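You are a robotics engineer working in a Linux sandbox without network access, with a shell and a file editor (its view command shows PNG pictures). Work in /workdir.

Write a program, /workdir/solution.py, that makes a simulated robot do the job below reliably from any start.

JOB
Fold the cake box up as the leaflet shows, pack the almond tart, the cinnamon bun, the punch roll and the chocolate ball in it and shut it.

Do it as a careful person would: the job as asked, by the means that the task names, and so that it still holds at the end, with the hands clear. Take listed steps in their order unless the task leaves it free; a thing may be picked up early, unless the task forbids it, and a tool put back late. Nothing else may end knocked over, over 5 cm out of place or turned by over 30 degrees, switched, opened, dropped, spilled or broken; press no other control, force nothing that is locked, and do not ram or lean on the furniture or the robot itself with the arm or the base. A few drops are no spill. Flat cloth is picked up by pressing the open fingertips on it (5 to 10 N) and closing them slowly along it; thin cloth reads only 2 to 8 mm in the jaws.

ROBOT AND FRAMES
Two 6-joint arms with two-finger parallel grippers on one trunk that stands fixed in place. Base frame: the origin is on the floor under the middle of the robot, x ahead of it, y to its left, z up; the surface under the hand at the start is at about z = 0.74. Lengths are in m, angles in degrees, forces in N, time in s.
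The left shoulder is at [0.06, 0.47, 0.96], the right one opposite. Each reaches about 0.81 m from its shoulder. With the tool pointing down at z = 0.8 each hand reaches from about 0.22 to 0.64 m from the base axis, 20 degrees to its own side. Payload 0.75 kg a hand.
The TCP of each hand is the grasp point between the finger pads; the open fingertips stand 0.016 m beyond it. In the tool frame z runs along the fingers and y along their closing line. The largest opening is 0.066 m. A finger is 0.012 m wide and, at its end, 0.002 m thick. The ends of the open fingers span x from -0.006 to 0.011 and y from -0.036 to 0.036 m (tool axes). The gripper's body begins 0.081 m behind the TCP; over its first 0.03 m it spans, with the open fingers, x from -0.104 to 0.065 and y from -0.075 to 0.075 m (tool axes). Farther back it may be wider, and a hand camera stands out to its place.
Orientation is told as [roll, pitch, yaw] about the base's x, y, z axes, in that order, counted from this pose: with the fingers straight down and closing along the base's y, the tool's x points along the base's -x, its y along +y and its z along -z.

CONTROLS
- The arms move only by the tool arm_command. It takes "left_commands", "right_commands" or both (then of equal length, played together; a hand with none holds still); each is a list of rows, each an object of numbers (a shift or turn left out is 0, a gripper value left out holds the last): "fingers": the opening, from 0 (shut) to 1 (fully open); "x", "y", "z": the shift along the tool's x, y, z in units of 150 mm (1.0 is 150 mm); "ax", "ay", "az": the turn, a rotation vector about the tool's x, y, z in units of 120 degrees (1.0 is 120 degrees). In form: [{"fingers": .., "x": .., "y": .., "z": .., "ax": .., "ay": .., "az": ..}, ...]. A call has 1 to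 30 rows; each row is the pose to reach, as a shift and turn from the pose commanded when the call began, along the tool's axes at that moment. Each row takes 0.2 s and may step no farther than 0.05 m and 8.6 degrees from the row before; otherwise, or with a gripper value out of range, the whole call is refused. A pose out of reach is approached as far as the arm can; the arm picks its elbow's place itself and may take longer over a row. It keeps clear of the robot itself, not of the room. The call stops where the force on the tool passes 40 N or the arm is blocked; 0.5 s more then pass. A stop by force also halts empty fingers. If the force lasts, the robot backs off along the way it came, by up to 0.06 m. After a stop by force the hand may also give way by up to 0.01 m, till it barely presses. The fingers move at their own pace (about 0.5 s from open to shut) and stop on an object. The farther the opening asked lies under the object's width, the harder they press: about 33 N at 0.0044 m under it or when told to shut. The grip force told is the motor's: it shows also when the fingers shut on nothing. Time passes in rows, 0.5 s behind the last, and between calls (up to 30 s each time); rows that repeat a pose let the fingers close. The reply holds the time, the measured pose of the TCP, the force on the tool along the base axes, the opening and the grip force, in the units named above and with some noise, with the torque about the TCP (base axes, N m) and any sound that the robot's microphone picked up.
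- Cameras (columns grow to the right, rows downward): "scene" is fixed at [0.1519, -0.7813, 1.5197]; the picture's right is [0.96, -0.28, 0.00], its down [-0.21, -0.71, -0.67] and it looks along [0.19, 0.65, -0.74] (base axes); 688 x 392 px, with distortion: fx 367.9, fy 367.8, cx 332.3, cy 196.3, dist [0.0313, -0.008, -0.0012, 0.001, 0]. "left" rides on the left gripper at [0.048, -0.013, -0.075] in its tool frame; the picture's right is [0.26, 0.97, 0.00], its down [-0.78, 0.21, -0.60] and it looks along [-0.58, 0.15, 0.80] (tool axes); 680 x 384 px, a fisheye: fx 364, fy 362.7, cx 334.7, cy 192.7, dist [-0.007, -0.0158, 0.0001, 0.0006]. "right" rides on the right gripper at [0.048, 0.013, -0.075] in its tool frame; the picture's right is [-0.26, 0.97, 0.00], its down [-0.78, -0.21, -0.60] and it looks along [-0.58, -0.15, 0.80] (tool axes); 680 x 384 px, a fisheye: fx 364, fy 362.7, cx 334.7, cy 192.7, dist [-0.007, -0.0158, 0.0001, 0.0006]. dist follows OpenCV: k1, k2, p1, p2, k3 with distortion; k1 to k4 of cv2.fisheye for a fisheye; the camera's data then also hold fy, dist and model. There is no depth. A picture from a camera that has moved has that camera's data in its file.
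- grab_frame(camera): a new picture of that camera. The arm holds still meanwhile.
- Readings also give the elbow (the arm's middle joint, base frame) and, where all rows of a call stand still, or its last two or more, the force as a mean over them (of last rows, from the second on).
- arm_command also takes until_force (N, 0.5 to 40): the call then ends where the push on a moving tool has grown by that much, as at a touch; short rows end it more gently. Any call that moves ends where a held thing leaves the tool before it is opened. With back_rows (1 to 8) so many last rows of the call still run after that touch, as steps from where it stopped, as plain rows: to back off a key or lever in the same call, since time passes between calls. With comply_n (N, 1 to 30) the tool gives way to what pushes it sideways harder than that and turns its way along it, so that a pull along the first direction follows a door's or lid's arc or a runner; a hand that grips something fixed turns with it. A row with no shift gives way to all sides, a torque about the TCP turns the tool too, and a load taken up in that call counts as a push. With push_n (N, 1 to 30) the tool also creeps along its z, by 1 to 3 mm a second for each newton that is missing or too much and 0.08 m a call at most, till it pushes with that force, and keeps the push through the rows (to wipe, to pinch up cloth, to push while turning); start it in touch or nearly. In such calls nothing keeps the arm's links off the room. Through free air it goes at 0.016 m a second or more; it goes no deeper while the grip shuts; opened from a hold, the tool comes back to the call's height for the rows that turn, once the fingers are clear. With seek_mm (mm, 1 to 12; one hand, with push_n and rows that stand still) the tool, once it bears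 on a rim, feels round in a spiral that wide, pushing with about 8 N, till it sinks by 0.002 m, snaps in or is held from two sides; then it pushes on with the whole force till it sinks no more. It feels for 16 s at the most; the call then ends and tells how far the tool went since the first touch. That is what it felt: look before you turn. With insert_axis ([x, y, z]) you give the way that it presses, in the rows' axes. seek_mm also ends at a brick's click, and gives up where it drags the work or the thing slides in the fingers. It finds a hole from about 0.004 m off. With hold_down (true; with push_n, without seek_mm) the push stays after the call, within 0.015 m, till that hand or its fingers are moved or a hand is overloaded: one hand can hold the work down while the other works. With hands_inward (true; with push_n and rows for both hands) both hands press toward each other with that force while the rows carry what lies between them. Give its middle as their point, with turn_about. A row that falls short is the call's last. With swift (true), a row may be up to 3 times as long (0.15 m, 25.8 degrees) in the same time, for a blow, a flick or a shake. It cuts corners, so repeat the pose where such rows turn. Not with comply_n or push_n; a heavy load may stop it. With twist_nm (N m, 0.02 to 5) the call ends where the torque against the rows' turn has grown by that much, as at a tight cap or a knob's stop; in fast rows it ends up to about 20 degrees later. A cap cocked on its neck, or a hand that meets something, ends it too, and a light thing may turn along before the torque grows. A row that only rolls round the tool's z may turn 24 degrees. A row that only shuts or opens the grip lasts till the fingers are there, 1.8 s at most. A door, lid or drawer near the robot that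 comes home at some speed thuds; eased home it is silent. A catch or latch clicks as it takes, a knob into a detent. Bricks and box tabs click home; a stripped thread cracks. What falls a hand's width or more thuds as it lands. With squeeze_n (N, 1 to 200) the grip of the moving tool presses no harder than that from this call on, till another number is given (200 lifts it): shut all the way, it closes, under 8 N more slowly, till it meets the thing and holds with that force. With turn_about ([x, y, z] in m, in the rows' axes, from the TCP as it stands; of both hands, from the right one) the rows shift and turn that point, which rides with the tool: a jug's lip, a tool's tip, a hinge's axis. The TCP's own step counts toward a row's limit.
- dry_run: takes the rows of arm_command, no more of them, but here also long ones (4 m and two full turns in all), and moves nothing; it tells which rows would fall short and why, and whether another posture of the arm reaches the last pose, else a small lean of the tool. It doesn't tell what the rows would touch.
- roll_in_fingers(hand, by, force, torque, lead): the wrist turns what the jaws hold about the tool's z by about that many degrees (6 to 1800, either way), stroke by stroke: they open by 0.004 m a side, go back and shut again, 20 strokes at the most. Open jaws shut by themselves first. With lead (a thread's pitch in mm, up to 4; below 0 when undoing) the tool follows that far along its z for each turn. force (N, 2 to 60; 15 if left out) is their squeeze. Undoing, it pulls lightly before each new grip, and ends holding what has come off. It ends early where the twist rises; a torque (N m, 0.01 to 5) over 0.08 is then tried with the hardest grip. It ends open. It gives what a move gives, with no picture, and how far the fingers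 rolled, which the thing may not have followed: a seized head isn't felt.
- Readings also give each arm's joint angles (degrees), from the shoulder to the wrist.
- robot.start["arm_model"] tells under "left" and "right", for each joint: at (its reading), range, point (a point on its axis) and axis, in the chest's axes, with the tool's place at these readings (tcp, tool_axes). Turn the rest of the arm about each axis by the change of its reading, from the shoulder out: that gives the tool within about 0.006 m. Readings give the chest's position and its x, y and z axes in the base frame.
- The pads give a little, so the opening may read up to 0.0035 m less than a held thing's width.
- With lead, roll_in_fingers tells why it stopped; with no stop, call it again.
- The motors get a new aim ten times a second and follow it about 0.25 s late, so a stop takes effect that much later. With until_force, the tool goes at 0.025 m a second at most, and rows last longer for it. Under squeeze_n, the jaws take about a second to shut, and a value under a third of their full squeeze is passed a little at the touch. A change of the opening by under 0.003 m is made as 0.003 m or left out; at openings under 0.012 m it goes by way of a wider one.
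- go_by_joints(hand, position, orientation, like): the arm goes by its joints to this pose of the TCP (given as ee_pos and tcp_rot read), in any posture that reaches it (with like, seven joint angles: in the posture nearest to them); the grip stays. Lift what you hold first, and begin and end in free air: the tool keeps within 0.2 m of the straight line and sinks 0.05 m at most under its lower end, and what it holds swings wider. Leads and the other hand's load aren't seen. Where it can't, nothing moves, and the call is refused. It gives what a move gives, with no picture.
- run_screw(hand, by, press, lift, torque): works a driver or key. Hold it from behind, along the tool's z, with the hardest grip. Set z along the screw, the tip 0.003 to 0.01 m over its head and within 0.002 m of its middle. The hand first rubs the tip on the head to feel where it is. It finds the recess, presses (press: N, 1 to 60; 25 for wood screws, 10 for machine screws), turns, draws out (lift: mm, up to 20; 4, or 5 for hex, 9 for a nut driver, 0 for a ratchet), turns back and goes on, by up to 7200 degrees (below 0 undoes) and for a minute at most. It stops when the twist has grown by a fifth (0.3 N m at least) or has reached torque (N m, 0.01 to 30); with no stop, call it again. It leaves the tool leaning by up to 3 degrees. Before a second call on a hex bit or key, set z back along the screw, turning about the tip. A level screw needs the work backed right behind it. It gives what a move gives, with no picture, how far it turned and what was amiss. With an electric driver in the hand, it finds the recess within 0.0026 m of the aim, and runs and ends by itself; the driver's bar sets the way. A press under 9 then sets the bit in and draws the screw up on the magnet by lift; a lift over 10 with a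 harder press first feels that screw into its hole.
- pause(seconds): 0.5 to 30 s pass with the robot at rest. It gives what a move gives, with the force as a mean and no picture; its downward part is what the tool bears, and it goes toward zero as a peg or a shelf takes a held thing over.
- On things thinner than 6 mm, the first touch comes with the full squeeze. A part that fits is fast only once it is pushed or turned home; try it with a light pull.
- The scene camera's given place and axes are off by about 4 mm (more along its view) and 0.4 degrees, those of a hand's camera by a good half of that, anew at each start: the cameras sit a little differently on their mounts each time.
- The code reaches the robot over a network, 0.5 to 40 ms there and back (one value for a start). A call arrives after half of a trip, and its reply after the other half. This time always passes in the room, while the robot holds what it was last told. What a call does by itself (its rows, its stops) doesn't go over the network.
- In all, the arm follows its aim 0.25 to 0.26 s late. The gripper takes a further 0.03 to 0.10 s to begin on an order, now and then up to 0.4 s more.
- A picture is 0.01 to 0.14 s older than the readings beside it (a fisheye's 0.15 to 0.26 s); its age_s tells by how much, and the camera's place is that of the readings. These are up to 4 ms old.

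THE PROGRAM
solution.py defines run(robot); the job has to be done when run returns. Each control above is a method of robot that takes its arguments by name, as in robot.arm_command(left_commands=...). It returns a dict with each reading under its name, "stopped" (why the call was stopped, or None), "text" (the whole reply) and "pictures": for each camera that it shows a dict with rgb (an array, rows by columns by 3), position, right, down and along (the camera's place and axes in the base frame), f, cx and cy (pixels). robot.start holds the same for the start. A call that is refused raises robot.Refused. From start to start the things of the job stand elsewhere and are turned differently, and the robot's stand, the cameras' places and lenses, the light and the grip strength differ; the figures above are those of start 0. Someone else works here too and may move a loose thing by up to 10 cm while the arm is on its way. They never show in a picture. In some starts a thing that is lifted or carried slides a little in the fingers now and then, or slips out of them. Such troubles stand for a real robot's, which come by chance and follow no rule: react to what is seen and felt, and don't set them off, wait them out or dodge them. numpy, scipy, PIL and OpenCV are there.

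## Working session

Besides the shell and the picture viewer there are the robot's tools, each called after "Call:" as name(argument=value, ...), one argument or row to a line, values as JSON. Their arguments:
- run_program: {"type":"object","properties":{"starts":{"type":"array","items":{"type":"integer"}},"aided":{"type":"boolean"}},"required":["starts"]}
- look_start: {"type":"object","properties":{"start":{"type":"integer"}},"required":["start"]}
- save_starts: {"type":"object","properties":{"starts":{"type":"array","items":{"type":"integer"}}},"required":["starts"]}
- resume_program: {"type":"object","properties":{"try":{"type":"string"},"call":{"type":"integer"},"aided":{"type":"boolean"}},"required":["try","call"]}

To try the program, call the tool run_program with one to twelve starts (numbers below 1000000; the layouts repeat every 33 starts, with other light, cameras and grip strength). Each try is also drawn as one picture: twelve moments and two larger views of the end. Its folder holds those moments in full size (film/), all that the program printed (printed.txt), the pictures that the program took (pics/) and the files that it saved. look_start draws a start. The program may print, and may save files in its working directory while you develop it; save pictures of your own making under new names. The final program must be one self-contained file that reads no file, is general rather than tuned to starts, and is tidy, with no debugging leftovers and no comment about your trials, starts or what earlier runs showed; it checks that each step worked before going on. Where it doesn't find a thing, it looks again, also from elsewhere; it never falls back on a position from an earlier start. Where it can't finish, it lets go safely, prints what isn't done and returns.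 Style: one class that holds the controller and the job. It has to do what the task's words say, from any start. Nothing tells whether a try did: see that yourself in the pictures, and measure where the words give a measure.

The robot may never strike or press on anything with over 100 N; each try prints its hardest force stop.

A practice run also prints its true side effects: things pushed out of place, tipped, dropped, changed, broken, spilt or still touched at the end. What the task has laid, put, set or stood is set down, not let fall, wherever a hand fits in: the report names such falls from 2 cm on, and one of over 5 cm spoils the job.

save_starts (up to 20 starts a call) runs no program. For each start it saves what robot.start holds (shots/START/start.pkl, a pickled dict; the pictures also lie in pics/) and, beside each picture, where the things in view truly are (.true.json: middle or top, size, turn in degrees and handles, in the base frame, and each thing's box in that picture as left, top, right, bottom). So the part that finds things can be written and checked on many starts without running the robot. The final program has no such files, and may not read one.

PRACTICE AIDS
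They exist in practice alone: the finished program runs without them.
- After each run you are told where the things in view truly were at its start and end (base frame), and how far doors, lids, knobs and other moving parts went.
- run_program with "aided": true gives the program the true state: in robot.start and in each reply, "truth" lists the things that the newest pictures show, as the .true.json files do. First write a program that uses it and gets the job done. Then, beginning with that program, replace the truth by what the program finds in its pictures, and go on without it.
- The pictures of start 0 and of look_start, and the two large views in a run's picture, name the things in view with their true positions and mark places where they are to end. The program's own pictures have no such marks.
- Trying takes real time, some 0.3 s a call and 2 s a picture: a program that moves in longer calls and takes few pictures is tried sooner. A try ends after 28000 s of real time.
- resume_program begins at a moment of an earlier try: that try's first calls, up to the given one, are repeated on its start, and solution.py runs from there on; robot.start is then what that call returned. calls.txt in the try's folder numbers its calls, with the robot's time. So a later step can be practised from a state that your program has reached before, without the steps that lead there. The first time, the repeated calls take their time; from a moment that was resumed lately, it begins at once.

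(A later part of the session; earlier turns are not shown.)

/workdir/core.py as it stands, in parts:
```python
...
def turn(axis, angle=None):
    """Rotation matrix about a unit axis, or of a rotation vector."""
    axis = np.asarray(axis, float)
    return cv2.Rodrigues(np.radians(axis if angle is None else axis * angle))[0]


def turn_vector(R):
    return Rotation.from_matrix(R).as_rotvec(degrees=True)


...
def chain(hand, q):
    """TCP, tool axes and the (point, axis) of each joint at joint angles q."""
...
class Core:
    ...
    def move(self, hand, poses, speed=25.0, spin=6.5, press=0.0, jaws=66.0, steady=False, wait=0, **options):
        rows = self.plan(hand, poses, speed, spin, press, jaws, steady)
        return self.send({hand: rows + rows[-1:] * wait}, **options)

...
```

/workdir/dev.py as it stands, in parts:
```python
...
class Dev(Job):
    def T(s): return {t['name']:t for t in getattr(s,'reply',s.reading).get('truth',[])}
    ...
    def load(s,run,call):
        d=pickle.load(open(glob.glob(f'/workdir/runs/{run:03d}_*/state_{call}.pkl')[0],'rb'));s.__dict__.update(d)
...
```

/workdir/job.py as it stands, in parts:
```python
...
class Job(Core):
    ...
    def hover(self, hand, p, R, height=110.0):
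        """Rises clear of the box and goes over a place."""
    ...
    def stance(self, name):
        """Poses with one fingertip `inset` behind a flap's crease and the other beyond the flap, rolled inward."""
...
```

```bash
cd /workdir; cat runs/036_*/printed.txt | head -n -22
```

```text
[48] see right 0.99 box [ 387.7 -202.7  166.7] err [ 0.6 -0.   0.2] {'side-': (-2, 0)} 
[51] see right 0.97 box [ 387.5 -202.9  166.8] err [ 0.4 -0.2  0.3] {} 
[58] side- down: in (-6.1, 2.4) out (56.0, 0.7) op 62.1 g 0.4 F 1,28 | 0.1
[59] side- squeeze: in (-5.5, 2.5) out (52.0, 0.8) op 57.5 g 14.0 F 4,31 | 0.3
[60] side- rolled: in (-5.9, 3.0) out (46.7, 23.4) op 56.4 g 11.0 F 0,35 | 26.2
[61] STOP stopped in row 5 (right hand): the force on the tool passed its limit at 47 N (the readings are from after the stop); the commanded pose is now the measured one: tips [-77.2   1.8   3.9] [-120.6    1.5   32.2] op 51.8 g 0.0 F [2. 1. 4.] | box [ 388.2 -202.4  166.4] 0 {'side-': 9}
[61] side- rolled: in (-6.3, 3.9) out (37.1, 32.2) op 51.8 g 0.0 F -2,4 | 8.6
[66] see right 0.94 box [ 387.6 -202.   166.7] err [ 0.7 -0.2  0.3] {'side-': (5, 9)} [0.94, 0.94, 0.82, 0.8, 0.78, 0.58, 0.6]
[69] see right 0.91 box [ 387.6 -201.9  166.7] err [ 0.7 -0.   0.3] {} 
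[76] side- down: in (-5.9, 2.3) out (57.8, 1.5) op 63.7 g 0.0 F -2,28 | 8.6
[77] side- squeeze: in (-5.4, 2.0) out (51.3, 0.9) op 56.7 g 11.3 F 2,33 | 8.6
[78] side- rolled: in (-5.5, 2.8) out (46.0, 23.1) op 55.4 g 7.5 F -1,36 | 34.3
[79] STOP stopped in row 4 (right hand): the force on the tool passed its limit at 49 N (the readings are from after the stop); the commanded pose is now the measured one: tips [-77.2  -0.7   4. ] [-130.4   -1.1   38.6] op 63.5 g 0.0 F [-0.  2.  4.] | box [ 387.2 -201.9  166.3] 0 {'side-': 20}
[79] side- rolled: in (-6.3, 4.0) out (46.9, 38.6) op 63.5 g 0.0 F 0,4 | 19.6
[84] see right 1.00 box [ 386.2 -200.9  166.5] err [-0.   0.7  0.1] {'side-': (17, 20)} [0.9, 0.98, 0.99, 0.92, 0.92, 0.83, 0.61]
[92] side- down: in (-8.8, 2.6) out (55.7, 2.0) op 64.5 g 0.1 F -4,25 | 19.6
[93] side- closed: in (-8.7, 2.5) out (47.5, 1.9) op 56.2 g 8.2 F 3,27 | 20.0
[94] side- rolled: in (-9.5, 3.3) out (29.2, 37.5) op 51.6 g 0.0 F -8,37 | 68.1
[95] side- back: in (-9.2, 2.4) out (47.5, 2.5) op 56.7 g 8.4 F -3,25 | 19.9
[96] side- closed: in (-4.3, 2.4) out (46.7, 2.6) op 51.0 g 11.6 F 5,26 | 21.6
[97] side- rolled: in (-4.7, 3.5) out (28.6, 33.4) op 44.8 g 0.1 F -2,28 | 31.5
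[98] side- back: in (-4.3, 2.8) out (42.7, 3.3) op 47.0 g 0.0 F -1,22 | 0.5
[99] side- closed: in (-2.6, 2.4) out (6.3, 2.5) op 8.9 g 3.5 F 6,22 | 0.1
[100] side- rolled: in (-3.8, 3.6) out (-0.1, 6.8) op 4.9 g 0.1 F 0,27 | 11.7
[101] side- back: in (-3.3, 2.7) out (3.7, 2.8) op 7.0 g 0.1 F -0,21 | 1.2
[106] see right 0.94 box [ 387.5 -201.3  166.5] err [0.5 0.3 0.2] {'side-': (9, 12)} [0.94, 0.94, 0.87, 0.85, 0.83, 0.61, 0.61]
[109] see right 0.90 box [ 388.  -201.3  166.5] err [1.  0.2 0.3] {} 
[117] side- down: in (-5.4, 2.4) out (56.4, 0.4) op 61.8 g 0.0 F -5,28 | 11.6
[118] side- squeeze: in (-5.3, 2.4) out (49.7, 0.6) op 55.1 g 7.4 F 4,28 | 11.6
[119] side- rolled: in (-5.2, 3.2) out (44.6, 22.8) op 53.5 g 2.0 F 4,32 | 38.2
[120] side- rolled: in (-6.2, 3.5) out (31.6, 38.1) op 51.3 g 0.0 F -2,34 | 61.5
[125] see right 0.99 box [ 386.5 -201.6  166. ] err [-0.5  0.5 -0. ] {'side-': (24, 25)} [0.88, 0.99, 0.99, 0.97, 0.95, 0.93, 0.61]
[133] side- down: in (-12.5, 2.5) out (48.8, 1.7) op 61.3 g 0.3 F -2,26 | 25.3
[134] side- closed: in (-11.6, 2.5) out (44.6, 2.0) op 56.2 g 14.4 F 5,26 | 26.2
[135] STOP stopped in row 8 (right hand): the force on the tool passed its limit at 45 N (the readings are from after the stop); the commanded pose is now the measured one: tips [-79.8   1.1   4.3] [-122.5    2.3   34.6] op 52.4 g 1.3 F [-0.  1.  2.] | box [ 383.8 -202.2  166.2] 0 {'side-': 46}
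[135] side- rolled: in (-3.7, 4.3) out (39.0, 34.6) op 52.4 g 1.3 F 0,2 | 46.1
[136] side- back: in (-1.6, 16.9) out (50.4, 17.7) op 52.1 g 0.0 F -6,2 | 25.6
[140] see right 0.96 box [ 381.7 -201.3  166.6] err [-0.3  0.9 -0.1] {'side-': (24, 26)} [0.85, 0.96, 0.96, 0.96, 0.9, 0.89, 0.61]
[149] side- down: in (-8.1, 2.8) out (54.8, 2.5) op 62.9 g 0.0 F -1,24 | 25.6
[150] side- closed: in (-8.1, 2.4) out (45.1, 1.8) op 53.2 g 2.9 F 3,27 | 26.0
[151] side- rolled: in (-9.0, 3.5) out (28.6, 36.5) op 50.0 g 0.0 F -6,34 | 70.0
[152] side- back: in (-8.5, 2.6) out (46.3, 3.2) op 54.8 g 8.2 F -2,25 | 23.5
[153] side- closed: in (8.7, 7.8) out (43.3, 8.9) op 34.6 g 28.9 F 16,24 | 30.9
[154] STOP stopped in row 5 (right hand): the force on the tool passed its limit at 49 N (the readings are from after the stop); the commanded pose is now the measured one: tips [-92.8  -3.1  10.4] [-128.2   -2.7   22.9] op 37.5 g 7.1 F [3. 3. 4.] | box [ 370.  -200.5  165.9] 0 {'side-': 37}
[154] side- rolled: in (9.3, 10.4) out (44.7, 22.9) op 37.5 g 7.1 F -3,4 | 37.4
[155] side- back: in (24.7, 26.1) out (37.9, 26.7) op 13.2 g 18.8 F -1,11 | 43.5
[160] see right 0.28 box [ 377.7 -199.2  168.2] err [22.1 -4.2  0.5] {'side-': (66, 33)} [0.06, 0.06, 0.07, 0.07, 0.07, 0.28, 0.27]
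[163] see right 0.80 box [ 356.8 -194.   168. ] err [1.2 1.  0.3] {'side-': (29, 33)} [0.65, 0.79, 0.81, 0.8, 0.8, 0.4, 0.35]
[171] side- down: in (-8.4, 2.7) out (51.0, 2.2) op 59.4 g 0.1 F -3,25 | 32.6
[172] side- closed: in (-8.7, 2.5) out (41.5, 1.8) op 50.2 g 1.6 F 3,27 | 32.7
[173] side- rolled: in (-9.4, 3.5) out (26.4, 35.2) op 47.8 g 0.1 F -5,32 | 75.0
[174] side- back: in (-8.7, 2.9) out (40.4, 2.9) op 49.1 g 0.0 F -2,23 | 35.7
[175] side- closed: in (-8.6, 2.6) out (1.9, 2.5) op 10.5 g 9.7 F 1,27 | 85.1
[176] side- rolled: in (-9.1, 3.5) out (-4.2, 7.9) op 6.5 g 0.0 F -5,31 | 131.9
[177] side- back: in (-8.6, 2.5) out (1.1, 2.6) op 9.7 g 7.7 F -2,21 | 91.9
[182] see right 0.86 box [ 349.5 -194.1  168.7] err [0.3 0.  0.3] {'side-': (66, 66)} [0.6, 0.6, 0.6, 0.61, 0.8, 0.81, 0.85]
checkpoint  182 t 222.7
[185] see right 1.00 box [ 349.7 -194.2  168.3] err [ 0.6 -0.2 -0.1] {'side+': (-2, 0)} 
[188] see right 0.94 box [ 350.  -193.8  168.4] err [0.8 0.3 0.1] {} 
[197] side+ down: in (-10.1, 76.9) out (52.0, 78.1) op 62.1 g 0.1 F -1,3 | 0.0
[198] side+ squeeze: in (-4.7, 75.5) out (48.2, 76.7) op 52.9 g 0.0 F 2,2 | 0.0
[199] side+ rolled: in (-13.4, 72.2) out (35.5, 92.1) op 52.9 g 0.2 F 4,1 | 0.0
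[200] side+ rolled: in (-22.1, 64.4) out (17.9, 98.8) op 52.9 g 0.1 F 5,2 | 0.0
[205] see right 1.00 box [ 349.9 -193.5  168.4] err [ 0.7  0.6 -0. ] {'side+': (-3, 0)} [1.0, 1.0, 0.89, 0.71, 0.77, 0.72, 0.72]
[208] see right 0.94 box [ 350.1 -193.3  168.4] err [1.  0.7 0.1] {} 
[217] side+ down: in (-6.4, 26.1) out (55.7, 25.9) op 62.1 g 0.0 F -0,3 | 0.0
[218] side+ squeeze: in (-1.3, 25.5) out (51.6, 25.5) op 52.9 g 0.0 F 0,3 | 0.0
[219] side+ rolled: in (-9.7, 23.1) out (39.9, 41.5) op 52.9 g 0.1 F 2,2 | 0.0
[220] side+ rolled: in (-19.0, 14.7) out (22.1, 48.0) op 52.9 g 0.1 F 6,2 | 0.0
[225] see right 1.00 box [ 349.6 -193.3  168.3] err [ 0.4  0.8 -0. ] {'side+': (-4, 0)} [1.0, 1.0, 0.87, 0.72, 0.76, 0.72, 1.0]
[228] see right 0.95 box [ 349.8 -193.1  168.4] err [ 0.7  1.  -0. ] {} 
[237] side+ down: in (-12.7, 96.7) out (49.3, 97.3) op 62.1 g 0.2 F -0,3 | 0.0
[238] side+ squeeze: in (-9.4, 94.0) out (43.5, 94.8) op 52.9 g 0.1 F 3,1 | 0.0
[239] side+ rolled: in (-16.6, 92.1) out (32.5, 111.9) op 52.9 g 0.1 F 4,1 | 0.0
[240] side+ rolled: in (-26.4, 84.9) out (13.6, 119.4) op 52.9 g 0.0 F 6,1 | 0.0
[245] see right 1.00 box [ 349.8 -193.4  168.4] err [0.6 0.7 0. ] {'side+': (-3, 0)} [1.0, 1.0, 0.89, 0.77, 0.78, 0.72, 0.73]
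[248] see right 0.92 box [ 350.  -193.3  168.4] err [0.8 0.7 0. ] {} 
[257] side+ down: in (-5.8, 60.6) out (56.3, 61.4) op 62.1 g 0.0 F 0,2 | 0.0
[258] side+ squeeze: in (-1.5, 60.1) out (51.4, 60.9) op 52.9 g 0.1 F 1,3 | 0.0
[259] side+ rolled: in (-8.5, 57.1) out (40.6, 76.5) op 52.9 g 0.1 F 5,1 | 0.0
[260] side+ rolled: in (-18.2, 49.0) out (21.9, 83.4) op 52.9 g 0.0 F 4,1 | 0.0
[265] see right 1.00 box [ 350.  -193.2  168.4] err [ 0.8  0.9 -0. ] {'side+': (-3, 0)} [1.0, 1.0, 0.88, 0.8, 0.75, 0.72, 0.69]
[268] see right 0.92 box [ 349.9 -193.1  168.4] err [0.7 0.9 0. ] {} 
[277] side+ down: in (-3.4, 28.7) out (58.7, 29.4) op 62.1 g 0.0 F 0,4 | 0.0
[278] side+ squeeze: in (-0.3, 27.1) out (52.6, 28.0) op 52.9 g 0.1 F 3,3 | 0.0
[279] side+ rolled: in (-8.6, 25.7) out (40.8, 44.6) op 52.9 g 0.1 F 3,3 | 0.0
[280] side+ rolled: in (-19.3, 17.8) out (21.3, 51.7) op 52.9 g 0.1 F 4,2 | 0.0
[285] see right 1.00 box [ 349.9 -193.2  168.4] err [0.8 0.9 0. ] {'side+': (-3, 0)} [1.0, 1.0, 0.88, 0.74, 0.79, 0.71, 0.8]
[288] see right 0.95 box [ 350.  -193.   168.4] err [0.9 1.  0.1] {} 
[297] side+ down: in (-11.2, 104.1) out (50.9, 105.0) op 62.1 g 0.0 F 0,2 | 0.0
[298] side+ squeeze: in (-8.9, 102.4) out (44.0, 103.4) op 52.9 g 0.1 F 1,2 | 0.0
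[299] side+ rolled: in (-16.5, 100.7) out (32.5, 120.6) op 52.9 g 0.1 F 4,0 | 0.0
[300] side+ rolled: in (-26.3, 92.0) out (13.6, 126.6) op 52.9 g 0.0 F 5,1 | 0.0
[305] see right 1.00 box [ 349.4 -193.2  168.4] err [0.2 0.9 0. ] {'side+': (-3, 0)} [1.0, 1.0, 0.87, 0.77, 0.76, 0.72, 0.73]
[308] see right 0.94 box [ 349.9 -193.3  168.5] err [0.8 0.8 0.1] {} 
[317] side+ down: in (-3.9, 34.9) out (58.2, 34.7) op 62.1 g 0.2 F -0,2 | 0.0
[318] side+ squeeze: in (0.3, 33.6) out (53.2, 33.6) op 52.9 g 0.0 F 2,3 | 0.0
[319] side+ rolled: in (-8.1, 30.6) out (41.3, 49.6) op 52.9 g 0.0 F 3,2 | 0.0
[320] side+ rolled: in (-18.0, 22.9) out (22.8, 56.6) op 52.9 g 0.0 F 4,3 | 0.0
[325] see right 1.00 box [ 350.  -193.   168.4] err [0.9 1.  0. ] {'side+': (-3, 0)} [1.0, 1.0, 0.88, 0.74, 0.72, 0.7, 0.7]
[328] see right 0.93 box [ 350.1 -193.   168.4] err [1.  1.1 0. ] {} 
[337] side+ down: in (-2.7, 36.6) out (59.4, 37.1) op 62.1 g 0.1 F 1,2 | 0.0
[338] side+ squeeze: in (1.1, 35.2) out (54.0, 35.8) op 52.9 g 0.0 F 1,3 | 0.0
[339] side+ rolled: in (-7.6, 33.7) out (41.8, 52.5) op 52.9 g 0.1 F 4,2 | 0.0
[340] side+ rolled: in (-17.6, 25.7) out (23.3, 59.3) op 52.9 g 0.1 F 3,3 | 0.0
[345] see right 1.00 box [ 350.1 -193.3  168.4] err [0.9 0.8 0. ] {'side+': (-3, 0)} [1.0, 1.0, 0.88, 0.73, 0.73, 0.72, 0.69]
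```

```bash
cd /workdir && sed -n 188,200p runs/036_*/calls.txt | cut -c1-420; python3 mont.py 36 fit 2 0.6 84,160,182,185
```

```text
188 228.2 s grab_frame
189 229.3 s arm_command
190 230.0 s arm_command
191 230.7 s arm_command
192 231.4 s arm_command
193 232.2 s arm_command
194 233.9 s arm_command
195 235.8 s arm_command
196 236.7 s arm_command
197 237.7 s arm_command
198 238.6 s arm_command
199 240.3 s arm_command
200 241.8 s arm_command
```

View /workdir/v/a.png

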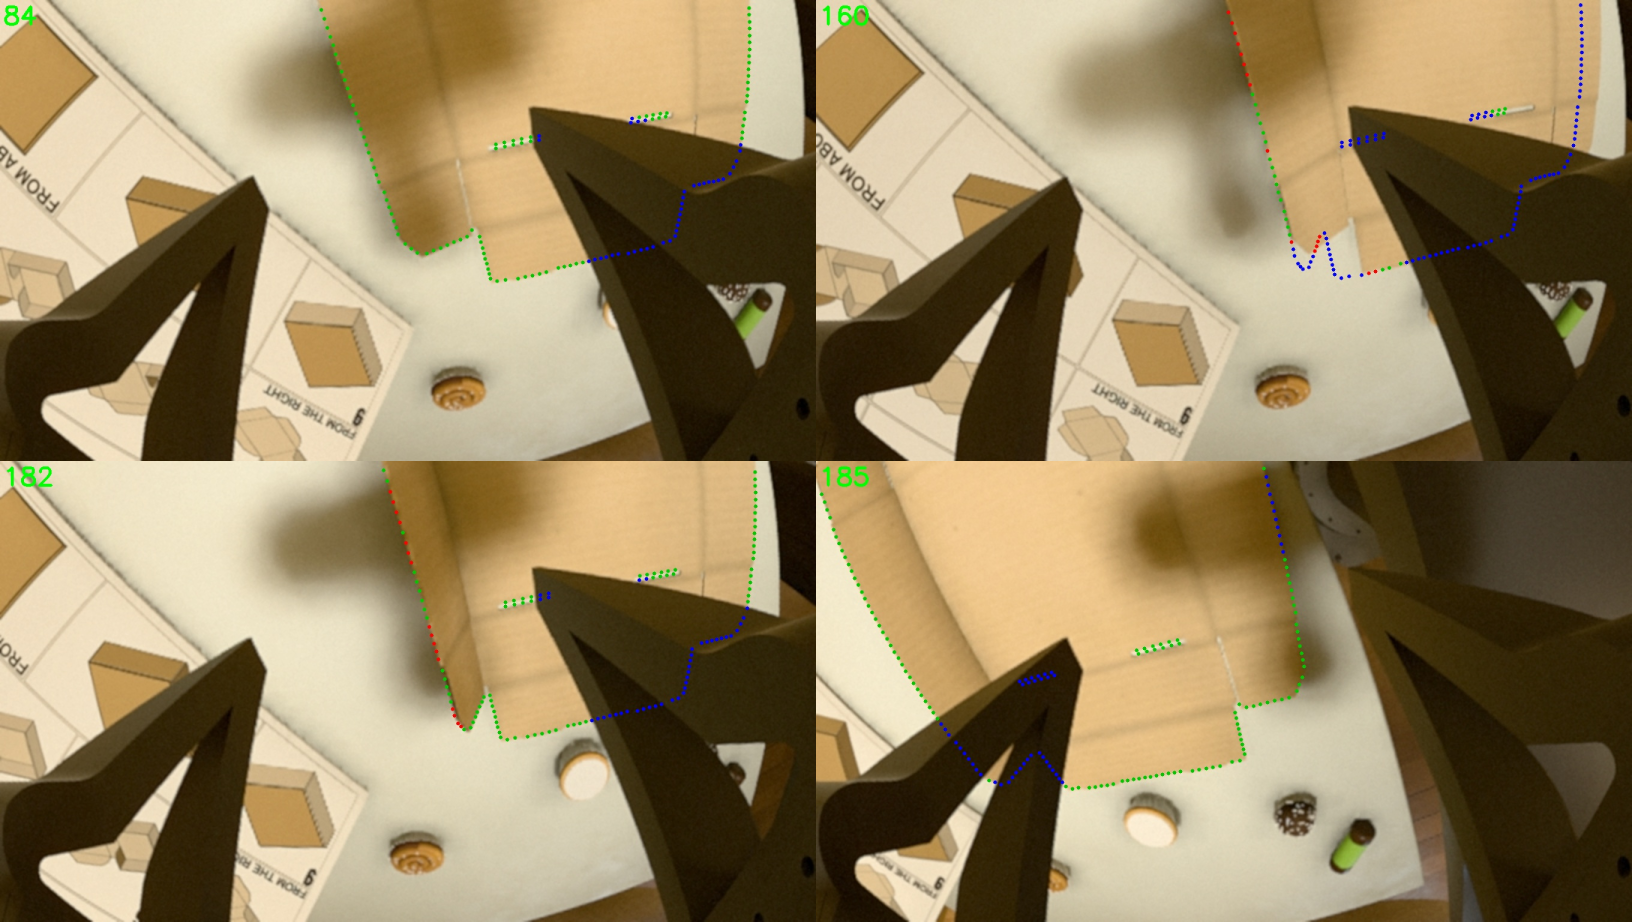

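```bash
cd /workdir && cat > solution.py <<'E'
import sys;sys.path.insert(0,'/workdir')
from dev import *
def run(robot):
    s=Dev(robot);s.load(36,182);h='right'
    def dry(p,R):
        p0,R0,_=chain(h,s.aim[h])
        row=dict(zip(('x','y','z','ax','ay','az'),[*((p-R@TIP-p0)@R0/150).tolist(),*(turn_vector(R0.T@R)/120).tolist()]))
        return robot.dry_run(right_commands=[row])
    s.hover(h,np.array([330,-200,0.]),turn(EZ,90)@DOWN,130)
    r=dry(np.array([240,-200,740.]),turn(EZ,90)@DOWN);print(r.keys(),r['text'])
    r=dry(np.array([340,-200,740.]),turn(EZ,90)@DOWN);print(r['text']);ok=r['text']
    for y in (-50,-200,-330,-450):
      for yaw,lean,z in ((90,0,0),(90,0,-25),(90,0,30),(90,-15,30),(0,0,0),(0,0,40),(180,0,0),(180,0,40)):
        R=turn(EY,lean)@turn(EZ,yaw)@DOWN;lo,hi=150,340
        for _ in range(6):
            m=(lo+hi)/2
            t=dry(np.array([m,y,740.+z]),R)['text']
            if 'short' in t and t!=ok: lo=m
            else: hi=m
        print(y,yaw,lean,z,round(hi),end=' | ')
      print()
    pose=s.stance('side+');s.hover(h,*pose(6,0,0,60)[:2],70);s.move(h,[pose(6,25,0,60),pose(6,4,0,60)]);print(s.reading['text'],s.reading['stopped'])
E
```

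```text
(no output)
```

Call:
resume_program(
  try="036_start28",
  call=182,
  aided=true,
)

```text
start 28: the program ran to its end; ended at 227 s after 197 calls; force stops 4, the hardest at 49 N; side effects: none; picture: runs/037_start28/film.png
truly, at the start (base frame, m): cake box middle [0.349, -0.249, 0.741], turned 167.0 degrees; almond tart middle [0.412, 0.036, 0.752], turned 81.0 degrees; cake box inside top [0.349, -0.25, 0.742], turned 167.0 degrees; cinnamon bun middle [0.583, 0.078, 0.753], turned -101.0 degrees; punch roll middle [0.266, 0.167, 0.752], turned 53.0 degrees; chocolate ball middle [0.298, 0.084, 0.756], turned -142.0 degrees; cake box right side middle [0.242, -0.225, 0.741], turned to -0.0 degrees (shut 90.0, open 0.0); cake box front wall middle [0.374, -0.138, 0.741], turned to -0.0 degrees (shut 90.0, open 0.0); cake box back wall middle [0.324, -0.359, 0.741], turned to -0.0 degrees (shut 90.0, open 0.0); cake box left side middle [0.456, -0.273, 0.741], turned to -0.0 degrees (shut 90.0, open 0.0); cake box right front ear middle [0.267, -0.113, 0.741], turned to -0.0 degrees (shut 90.0, open 0.0); cake box inner wall middle [0.386, -0.083, 0.741], turned to -0.0 degrees (shut 90.0, open 0.0); cake box wall top middle [0.38, -0.111, 0.741], turned to -0.0 degrees (shut 90.0, open 0.0); cake box right back ear middle [0.218, -0.334, 0.741], turned to 0.0 degrees (shut 90.0, open 0.0); cake box left front ear middle [0.481, -0.162, 0.741], turned to -0.0 degrees (shut 90.0, open 0.0); cake box left back ear middle [0.431, -0.382, 0.741], turned to 0.0 degrees (shut 90.0, open 0.0)
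truly, at the end (base frame, m): cake box middle [0.349, -0.194, 0.741], turned 169.0 degrees; almond tart middle [0.412, 0.036, 0.752], turned 81.0 degrees; cake box inside top [0.349, -0.195, 0.742], turned 169.0 degrees; cinnamon bun middle [0.583, 0.078, 0.753], turned -101.0 degrees; punch roll middle [0.266, 0.167, 0.752], turned 53.0 degrees; chocolate ball middle [0.298, 0.084, 0.756], turned -142.0 degrees; cake box right side middle [0.242, -0.172, 0.741], turned to 0.0 degrees (shut 90.0, open 0.0); cake box right front ear middle [0.265, -0.061, 0.741], turned to 0.3 degrees (shut 90.0, open 0.0); cake box right back ear middle [0.22, -0.283, 0.741], turned to 0.0 degrees (shut 90.0, open 0.0); cake box front wall middle [0.372, -0.083, 0.741], turned to 0.0 degrees (shut 90.0, open 0.0); cake box back wall middle [0.327, -0.305, 0.741], turned to -0.0 degrees (shut 90.0, open 0.0); cake box wall top middle [0.377, -0.055, 0.741], turned to -0.0 degrees (shut 90.0, open 0.0); cake box left side middle [0.441, -0.213, 0.765], turned to 66.3 degrees (shut 90.0, open 0.0); cake box inner wall middle [0.383, -0.028, 0.741], turned to -0.0 degrees (shut 90.0, open 0.0); cake box left front ear middle [0.464, -0.101, 0.765], turned to -0.0 degrees (shut 90.0, open 0.0); cake box left back ear middle [0.419, -0.323, 0.765], turned to 0.1 degrees (shut 90.0, open 0.0)
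truly, parts that move: cake box right side turns from 90 (shut) to 0 (open) degrees: -0 at the start, -0 to -0 on the way, 0 at the end; cake box front wall turns from 90 (shut) to 0 (open) degrees: -0 at the start, -0 to 0.5 on the way, 0 at the end; cake box back wall turns from 90 (shut) to 0 (open) degrees: -0 at the start, -0 to 0.1 on the way, -0 at the end; cake box left side turns from 90 (shut) to 0 (open) degrees: -0 at the start, -0 to 131.9 on the way, 66.3 at the end; cake box right front ear turns from 90 (shut) to 0 (open) degrees: -0 at the start, -0 to 0.3 on the way, 0.3 at the end; cake box inner wall turns from 90 (shut) to 0 (open) degrees: -0 at the start, -0 to -0 on the way, -0 at the end; cake box wall top turns from 90 (shut) to 0 (open) degrees: -0 at the start, -0 to -0 on the way, -0 at the end; cake box right back ear turns from 90 (shut) to 0 (open) degrees: 0 at the start, 0 to 0 on the way, 0 at the end
dict_keys(['stopped', 'text', 'right hand would fall short', 'truth', 'pictures']) right hand would fall short: row 1 (row 1: the arm would meet the robot's body; short by 0.011 m and 0.0 degrees; no clear posture reaches the last pose from here; it does with the tool turned by [-11.0, 11.0, 0.0] degrees about the base axes)
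every row is in reach
-50 90 0 0 254 | -50 90 0 -25 254 | -50 90 0 30 239 | -50 90 -15 30 257 | -50 0 0 0 236 | -50 0 0 40 198 | -50 180 0 0 209 | -50 180 0 40 203 | 
-200 90 0 0 254 | -200 90 0 -25 254 | -200 90 0 30 236 | -200 90 -15 30 257 | -200 0 0 0 236 | -200 0 0 40 195 | -200 180 0 0 209 | -200 180 0 40 203 | 
-330 90 0 0 254 | -330 90 0 -25 254 | -330 90 0 30 236 | -330 90 -15 30 257 | -330 0 0 0 236 | -330 0 0 40 195 | -330 180 0 0 209 | -330 180 0 40 203 | 
-450 90 0 0 254 | -450 90 0 -25 254 | -450 90 0 30 245 | -450 90 -15 30 272 | -450 0 0 0 236 | -450 0 0 40 227 | -450 180 0 0 287 | -450 180 0 40 269 | 
time: 227.1
left_ee_pos: [0.2996, 0.4002, 1.0]
left_tcp_rot: [0.2, -0.2, -0.3]
left_contact_force: [2.2, -0.4, 0.6]
left_moment: [-0.02, 0.09, 0.01]
left_opening: 0.0659
left_gripper_force: 0.0
left_joint angles: [16.4, -19.5, 0.0, 121.7, -0.2, 77.8, 16.1]
left_elbow: [0.018, 0.4819, 1.263]
right_ee_pos: [0.2422, -0.1666, 0.7864]
right_tcp_rot: [-0.1, -1.4, 76.6]
right_contact_force: [0.9, 1.3, 3.6]
right_moment: [-0.07, -0.01, -0.07]
right_opening: 0.0599
right_gripper_force: 0.1
right_joint angles: [58.8, 20.6, 0.0, 120.6, 0.6, 37.4, -18.3]
right_elbow: [0.143, -0.3321, 1.2201]
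right hand out of reach, approached as far as the arm can: row 2 (row 2: the arm would meet the robot's body; short by 0.003 m and 0.0 degrees)
right joints allow a turn about the tool's z of: [190.0, -150.0]
chest position: [-0.0002, 0.0, 0.9599]
chest axes: [[1.0, 0.0, 0.0], [0.0, 1.0, 0.0], [0.0, 0.0, 1.0]]
stops so far: 4, the hardest at 49 N None
```

```bash
cd /workdir && cat runs/029_start12/solution.py; cat runs/029_start12/printed.txt | cut -c1-260; cat runs/028_start12/solution.py;  cat runs/028_start12/printed.txt | cut -c1-200
```

```text
import sys;sys.path.insert(0,'/workdir')
from dev import *
def run(robot):
    s=Dev(robot);s.load(28,'a');h='right'
    s.drag((385,-190,180));s.photo('scene')
    for k,t in ((1,'+'),(-1,'-')):
        s.track();s.x[CREASE['side'+t]]=88;tr=s.track;s.track=lambda:0
        s.bend('ear'+t,(k*(83.5+35),-84.7-33),(-k,0),158,82,gap=36);del s.track;s.photo('scene')
    s.save('b')
    s.raise_flap('top',55.3,d=-7,over=45);s.photo('scene');s.save('c')
[167] down: tips [  2.5 -30.8   3.1] [ 2.7 34.7  3.4] op 65.5 F [ 2.  2. 16.] g 0.1 | box [ 435. -217.  741.] 166.0 0 {'front': 0.9, 'side+': 75.7, 'side-': 75.9, 'ear+': -1.1, 'ear-': -1.2, 'heel+': -1.1, 'heel-': -1.2} 
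[168] dragged: tips [ 51.1 -38.9   3.3] [36.8 24.8  3.2] op 65.3 F [-8. -3.  9.] g 0.1 | box [ 395. -198.  741.] 172.0 0 {'side+': 75.3, 'side-': 75.4, 'ear+': -1.1, 'ear-': -1.2, 'heel+': -1.1, 'heel-': -1.2} 
[170] off: tips [ 62.8 -46.6  79.3] [46.7 17.  79.3] op 65.6 F [-0.  1. -4.] g 0.1 | box [ 389. -194.  741.] 173.0 0 {'side+': 75.3, 'side-': 75.4, 'ear+': -1.1, 'ear-': -1.2, 'heel+': -1.1, 'heel-': -1.2} 
wrist [(np.float64(307.45832506163384), 1), (np.float64(126.68499122104357), -1)]
[178] near: tips [ 102.5 -116.1   34.1] [  66.9 -116.8   35.4] op 35.6 F [-0.  0. -4.] g 0.1 | box [ 389. -194.  741.] 173.0 0 {'side+': 75.3, 'side-': 75.4, 'ear+': -1.1, 'ear-': -1.2, 'heel+': -1.1, 'heel-': -1.2} 
[179] shut: tips [  84.4 -117.8   36.9] [  83.6 -117.8   36.9] op 0.8 F [ 0.  1. -0.] g 33.3 | box [ 389. -194.  742.] 172.0 1 {'front': 0.7, 'back': -1.1, 'side+': 87.5, 'side-': 75.0, 'ear+': -1.7, 'ear-': -1.1, 'heel+': -1.1, 'heel-': -1.2} 
[180] turn 158: tips [ 70.6 -54.5  37.1] [ 71.4 -54.2  37.1] op 0.8 F [-4. -7. -1.] g 33.0 | box [ 386. -196.  741.] 171.0 0 {'front': 0.7, 'side+': 88.8, 'side-': 75.0, 'ear+': 155.7, 'ear-': -1.1, 'heel+': -1.1, 'heel-': -1.1} 
[183] off: tips [  53.8 -100.4   82.2] [ 50.9 -80.8  82.2] op 19.8 F [-2. -1. -3.] g 0.1 | box [ 386. -195.  741.] 171.0 0 {'front': 0.7, 'side+': 76.4, 'side-': 75.0, 'ear+': 80.3, 'ear-': -1.1, 'heel+': -1.1, 'heel-': -1.1} 
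wrist [(np.float64(205.68838388719337), 1), (np.float64(137.14573777564829), -1)]
[191] near: tips [-104.8 -119.6   39.2] [ -69.2 -120.4   40.1] op 35.7 F [-1. -2. -3.] g 0.0 | box [ 386. -195.  741.] 171.0 0 {'front': 0.7, 'side+': 76.4, 'side-': 75.0, 'ear+': 80.3, 'ear-': -1.1, 'heel-': -1.1} 
[192] shut: tips [ -87.4 -118.7   41.5] [ -86.6 -118.7   41.5] op 0.8 F [ 4.  4. -1.] g 32.3 | box [ 387. -197.  744.] 171.0 2 {'front': 1.5, 'back': -1.9, 'side+': 75.9, 'side-': 87.7, 'ear+': 80.2, 'ear-': -1.5, 'heel-': -1.1} 
[193] turn 158: tips [-75.2 -54.1  40.3] [-76.  -53.7  40.3] op 0.9 F [3. 4. 5.] g 33.0 | box [ 395. -196.  741.] 174.0 0 {'front': 0.9, 'side+': 75.8, 'side-': 90.6, 'ear+': 80.2, 'ear-': 155.8, 'heel+': -1.1, 'heel-': -1.1} 
[196] off: tips [-55.5 -99.9  82.6] [-52.7 -80.3  82.7] op 19.8 F [-1. -0. -4.] g 0.1 | box [ 394. -197.  741.] 174.0 0 {'front': 0.9, 'side+': 75.8, 'side-': 76.2, 'ear+': 80.2, 'ear-': 80.0, 'heel+': -1.1, 'heel-': -1.1} 
checkpoint b 197
[205] down: tips [   0.  -195.8    0.7] [   0.3 -130.8    2.7] op 65.0 F [-2. -3. 15.] g 0.2 | box [ 394. -197.  741.] 174.0 0 {'side+': 75.8, 'side-': 76.2, 'ear+': 80.2, 'ear-': 80.0, 'heel+': -1.1, 'heel-': -1.1} 
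[207] squeeze 55: tips [   1.5 -190.9    1.1] [   0.8 -134.     2.8] op 56.9 F [ -7. -12.   8.] g 6.9 | box [ 395. -200.  741.] 174.0 0 {'side+': 75.8, 'side-': 76.2, 'ear+': 80.1, 'ear-': 79.9, 'heel+': -1.1, 'heel-': -1.1} 
[208] roll 24: tips [   2.8 -183.5   26. ] [   1.8 -132.1    3.5] op 56.1 F [-5. -7.  8.] g 4.1 | box [ 396. -201.  741.] 175.0 0 {'top': 13.9, 'inner': 14.0, 'side+': 75.8, 'side-': 76.2, 'ear+': 80.1, 'ear-': 79.9, 'heel+': -1.1, 'heel-': -1.1} 
[209] back: tips [   1.5 -191.9    0.9] [   1.5 -130.8    2.6] op 61.1 F [ 5.  7. 12.] g 0.4 | box [ 395. -203.  741.] 175.0 0 {'side+': 75.8, 'side-': 76.2, 'ear+': 80.1, 'ear-': 79.8, 'heel+': -1.1, 'heel-': -1.1} 
[211] squeeze 52: tips [   1.6 -188.3    1.2] [   1.4 -134.4    2.6] op 54.0 F [ -6. -12.   8.] g 7.7 | box [ 395. -202.  741.] 175.0 0 {'top': 0.7, 'side+': 75.8, 'side-': 76.1, 'ear+': 80.0, 'ear-': 79.8, 'heel+': -1.1, 'heel-': -1.1} 
[212] roll 45: tips [   2.  -168.8   38.8] [   1.5 -132.8    3.6] op 50.4 F [ 2.  0. 17.] g 0.0 | box [ 396. -204.  741.] 176.0 0 {'inner': 6.6, 'side+': 75.8, 'side-': 76.1, 'ear+': 80.0, 'ear-': 79.8, 'heel+': -1.1, 'heel-': -1.1} 
[213] back: tips [   2.2 -191.5    1.3] [   2.  -133.5    2.7] op 58.1 F [5. 6. 9.] g 0.1 | box [ 396. -204.  741.] 176.0 0 {'inner': 6.6, 'side+': 75.8, 'side-': 76.1, 'ear+': 80.0, 'ear-': 79.8, 'heel+': -1.1, 'heel-': -1.1} 
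[215] squeeze 49: tips [   2.2 -185.3    2.9] [   1.8 -134.4    3. ] op 50.9 F [ -5. -12.   8.] g 8.5 | box [ 396. -205.  741.] 176.0 0 {'inner': 8.6, 'side+': 75.8, 'side-': 76.1, 'ear+': 80.0, 'ear-': 79.7, 'heel+': -1.1, 'heel-': -1.1} 
[216] roll 45: tips [   2.5 -167.9   38.2] [   1.3 -133.2    3.9] op 48.8 F [ 2.  1. 16.] g 1.0 | box [ 398. -206.  741.] 176.0 0 {'top': 5.7, 'inner': 48.3, 'side+': 75.8, 'side-': 76.1, 'ear+': 80.0, 'ear-': 79.7, 'heel+': -1.1, 'heel-': -1.1} 
[217] back: tips [   0.7 -188.2    1.4] [   0.6 -133.7    2.7] op 54.5 F [3. 4. 9.] g 0.0 | box [ 396. -206.  741.] 176.0 0 {'inner': 19.2, 'side+': 75.8, 'side-': 76.1, 'ear+': 80.0, 'ear-': 79.7, 'heel+': -1.1, 'heel-': -1.1} 
[220] squeeze 42: tips [   1.5 -180.1    3.4] [   1.1 -135.6    3.2] op 44.5 F [ -6. -11.   7.] g 8.4 | box [ 395. -207.  741.] 176.0 0 {'inner': 20.5, 'side+': 75.8, 'side-': 76.1, 'ear+': 79.9, 'ear-': 79.7, 'heel+': -1.1, 'heel-': -1.1} 
[221] roll 45: tips [   2.6 -162.8   34.7] [   1.5 -131.3    4.3] op 43.8 F [ 1. -1. 14.] g 5.5 | box [ 395. -209.  741.] 176.0 0 {'top': 2.1, 'inner': 63.1, 'side+': 75.8, 'side-': 76.1, 'ear+': 79.9, 'ear-': 79.7, 'heel+': -1.1, 'heel-': -1.1} 
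[222] back: tips [   0.5 -181.8    1.6] [   0.6 -132.3    2.7] op 49.5 F [ 4.  5. 10.] g 2.6 | box [ 395. -209.  742.] 176.0 0 {'front': -1.2, 'top': -3.4, 'inner': 11.4, 'side+': 75.8, 'side-': 76.1, 'ear+': 79.9, 'ear-': 79.7, 'heel+': -1.1, 'heel-': -1.1} 
[223] squeeze 43: tips [   0.8 -179.4    3.6] [   0.6 -134.     3.5] op 45.4 F [ -7. -11.   7.] g 6.2 | box [ 394. -211.  742.] 176.0 0 {'front': -1.3, 'top': -3.4, 'inner': 13.7, 'side+': 75.8, 'side-': 76.1, 'ear+': 79.9, 'ear-': 79.6, 'heel+': -1.1, 'heel-'
[224] roll 45: tips [   1.  -164.2   37.7] [   0.2 -131.9    6.1] op 45.2 F [ 2.  3. 19.] g 5.4 | box [ 395. -210.  741.] 176.0 0 {'inner': 53.9, 'side+': 75.8, 'side-': 76.1, 'ear+': 79.9, 'ear-': 79.6, 'heel+': -1.1, 'heel-': -1.1} 
[225] back: tips [  -0.9 -181.     2.5] [  -0.8 -131.8    3.6] op 49.2 F [ 4.  8. 11.] g 0.1 | box [ 394. -209.  742.] 176.0 0 {'front': -2.0, 'top': -4.5, 'inner': 6.0, 'side+': 75.8, 'side-': 76.1, 'ear+': 79.9, 'ear-': 79.6, 'heel+': -1.1, 'heel-': -1.1} 
[226] over: tips [   3.7 -136.7    6.6] [   3.7 -134.4    4.4] op 3.2 F [-2. -3.  6.] g 0.1 | box [ 399. -216.  742.] 179.0 0 {'front': -0.9, 'top': -4.9, 'inner': 5.6, 'side+': 75.8, 'side-': 76.2, 'ear+': 79.8, 'ear-': 80.1, 'heel+': -1.1, 'heel-': -1.1} 
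[228] opened: tips [  -1.7 -171.1    7.8] [  -1.7 -131.3    7.8] op 39.8 F [6. 9. 2.] g 0.1 | box [ 402. -199.  742.] 178.0 0 {'front': -1.2, 'top': -2.6, 'inner': 12.1, 'side+': 75.8, 'side-': 76.1, 'ear+': 79.7, 'ear-': 79.8, 'heel+': -1.1, 'heel-': -1.1} 
[229] off: tips [  -2.2 -172.2   70.4] [  -2.  -132.4   70.6] op 39.8 F [-0. -1. -4.] g 0.1 | box [ 402. -199.  741.] 178.0 0 {'front': -1.0, 'top': -1.6, 'inner': 16.2, 'side+': 75.8, 'side-': 76.1, 'ear+': 79.7, 'ear-': 79.8, 'heel+': -1.1, 'heel-': -1.1} 
checkpoint c 230
import sys;sys.path.insert(0,'/workdir')
from dev import *
def run(robot):
    s=Dev(robot);s.load(20,'d');h='right'
    s.photo('scene')
    for k,t in ((1,'+'),(-1,'-')):
        s.bend('side'+t,(k*(83.5+36),0),(-k,0),148,79,gap=40,least=79);s.photo('scene')
    s.save('a')
    for k,t in ((1,'+'),(-1,'-')):
        s.bend('ear'+t,(k*(83.5+35),-84.7-33),(-k,0),155,82);s.photo('scene')
    s.save('b')
    s.raise_flap('top',55.3,d=-7,over=45);s.photo('scene');s.save('c')
wrist [(np.float64(163.86798416320104), 1), (np.float64(61.19969040791052), -1)]
[144] near: tips [107.7  -1.7  33.1] [68.9 -1.6 40.9] op 39.6 F [-0.  2.  2.] g 0.1 | box [ 432. -214.  741.] 166.0 0 {'side+': 67.1, 'side-': 67.3} 
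[145] shut: tips [85.6 -2.6 38.9] [84.6 -2.6 39.1] op 1.0 F [-1.  2.  4.] g 33.3 | box [ 440. -216.  741.] 165.0 0 {'side+': 76.2, 'side-': 67.1} 
[146] turn 148: tips [52.7 -1.2 24.3] [52.1 -1.3 23.4] op 1.1 F [9. 6. 6.] g 32.8 | box [ 433. -213.  741.] 167.0 0 {'side+': 144.8, 'side-': 67.1, 'ear+': -5.3, 'heel+': -5.3} 
[149] off: tips [108.   -0.2  78.3] [88.6 -0.2 82.1] op 19.8 F [ 0.  1. -4.] g 0.2 | box [ 432. -214.  741.] 166.0 0 {'side+': 76.1, 'side-': 67.1, 'ear+': -1.1, 'heel+': -1.1} 
wrist [(np.float64(56.64787432321041), 1), (np.float64(238.02307601525), -1)]
[157] near: tips [-69.5   0.4  41.8] [-108.6    0.1   34.2] op 39.8 F [-10.  -9.  -3.] g 0.0 | box [ 432. -214.  741.] 166.0 0 {'side+': 76.1, 'side-': 67.1, 'ear+': -1.1} 
[158] shut: tips [-88.5   0.2  40.2] [-89.3   0.2  40. ] op 0.8 F [-4. -4. -2.] g 33.2 | box [ 431. -214.  741.] 166.0 0 {'side+': 75.7, 'side-': 78.8, 'ear+': -1.1} 
[159] turn 148: tips [-54.2  -1.5  23.4] [-54.7  -1.5  24.3] op 1.1 F [-1. -1.  6.] g 32.9 | box [ 437. -213.  741.] 164.0 0 {'side+': 75.7, 'side-': 145.5, 'ear+': -1.1, 'ear-': -6.1, 'heel+': -1.1, 
[162] off: tips [-87.3  -0.1  82. ] [-106.8   -0.1   78.3] op 19.8 F [-1. -1. -4.] g 0.2 | box [ 435. -217.  741.] 166.0 0 {'front': 0.9, 'side+': 75.7, 'side-': 75.9, 'ear+': -1.1, 'ear-': -1.2, 'hee
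checkpoint a 163
wrist [(np.float64(322.92195394863734), 1), (np.float64(142.42258985346996), -1)]
[170] near: tips [ 104.3 -115.8   30.2] [  81.3 -116.2   36.1] op 23.8 F [-3. -9. -3.] g 0.0 | box [ 435. -217.  741.] 166.0 0 {'front': 0.9, 'side+': 75.7, 'side-': 75.9, 'ear+': -1.1, 'ear-': -1.2, 
[171] shut: tips [  93.3 -115.4   32.8] [  92.5 -115.4   33. ] op 0.8 F [-2. -1.  0.] g 33.6 | box [ 434. -217.  741.] 166.0 0 {'front': 0.9, 'side+': 75.7, 'side-': 75.9, 'ear+': -0.7, 'ear-': -1.2, 
[172] turn 155: tips [ 77.4 -54.5  38.2] [ 78.1 -54.2  38. ] op 0.8 F [-4. -7. -3.] g 33.4 | box [ 430. -221.  741.] 163.0 0 {'front': 0.9, 'side+': 75.7, 'side-': 75.8, 'ear+': 152.1, 'ear-': -1.2, '
[175] off: tips [  72.4 -100.8   87.1] [ 69.6 -81.2  87.7] op 19.8 F [-2. -3. -4.] g 0.0 | box [ 430. -219.  741.] 163.0 0 {'side+': 75.6, 'side-': 75.8, 'ear+': 78.1, 'ear-': -1.2, 'heel+': -1.1, 'he
wrist [(1000000000.0, 1), (1000000000.0, -1)]
Traceback (most recent call last):
  File "solution.py", line 10, in run
    s.bend('ear'+t,(k*(83.5+35),-84.7-33),(-k,0),155,82);s.photo('scene')
    ~~~~~~^^^^^^^^^^^^^^^^^^^^^^^^^^^^^^^^^^^^^^^^^^^^^^
  File "/workdir/dev.py", line 119, in bend
    s.hover(h,*pose(a0,60)[:2])
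    ~~~~~~~^^^^^^^^^^^^^^^^^^^^
  File "/workdir/dev.py", line 66, in hover
    q=s.joints_for(h,np.r_[p[:2],TABLE+z],R);s.jump(h,q)
                                             ~~~~~~^^^^^
  File "/workdir/core.py", line 423, in jump
    way = np.sign(q - self.joints(hand))
                  ~~^~~~~~~~~~~~~~~~~~~
TypeError: unsupported operand type(s) for -: 'NoneType' and 'float'
```

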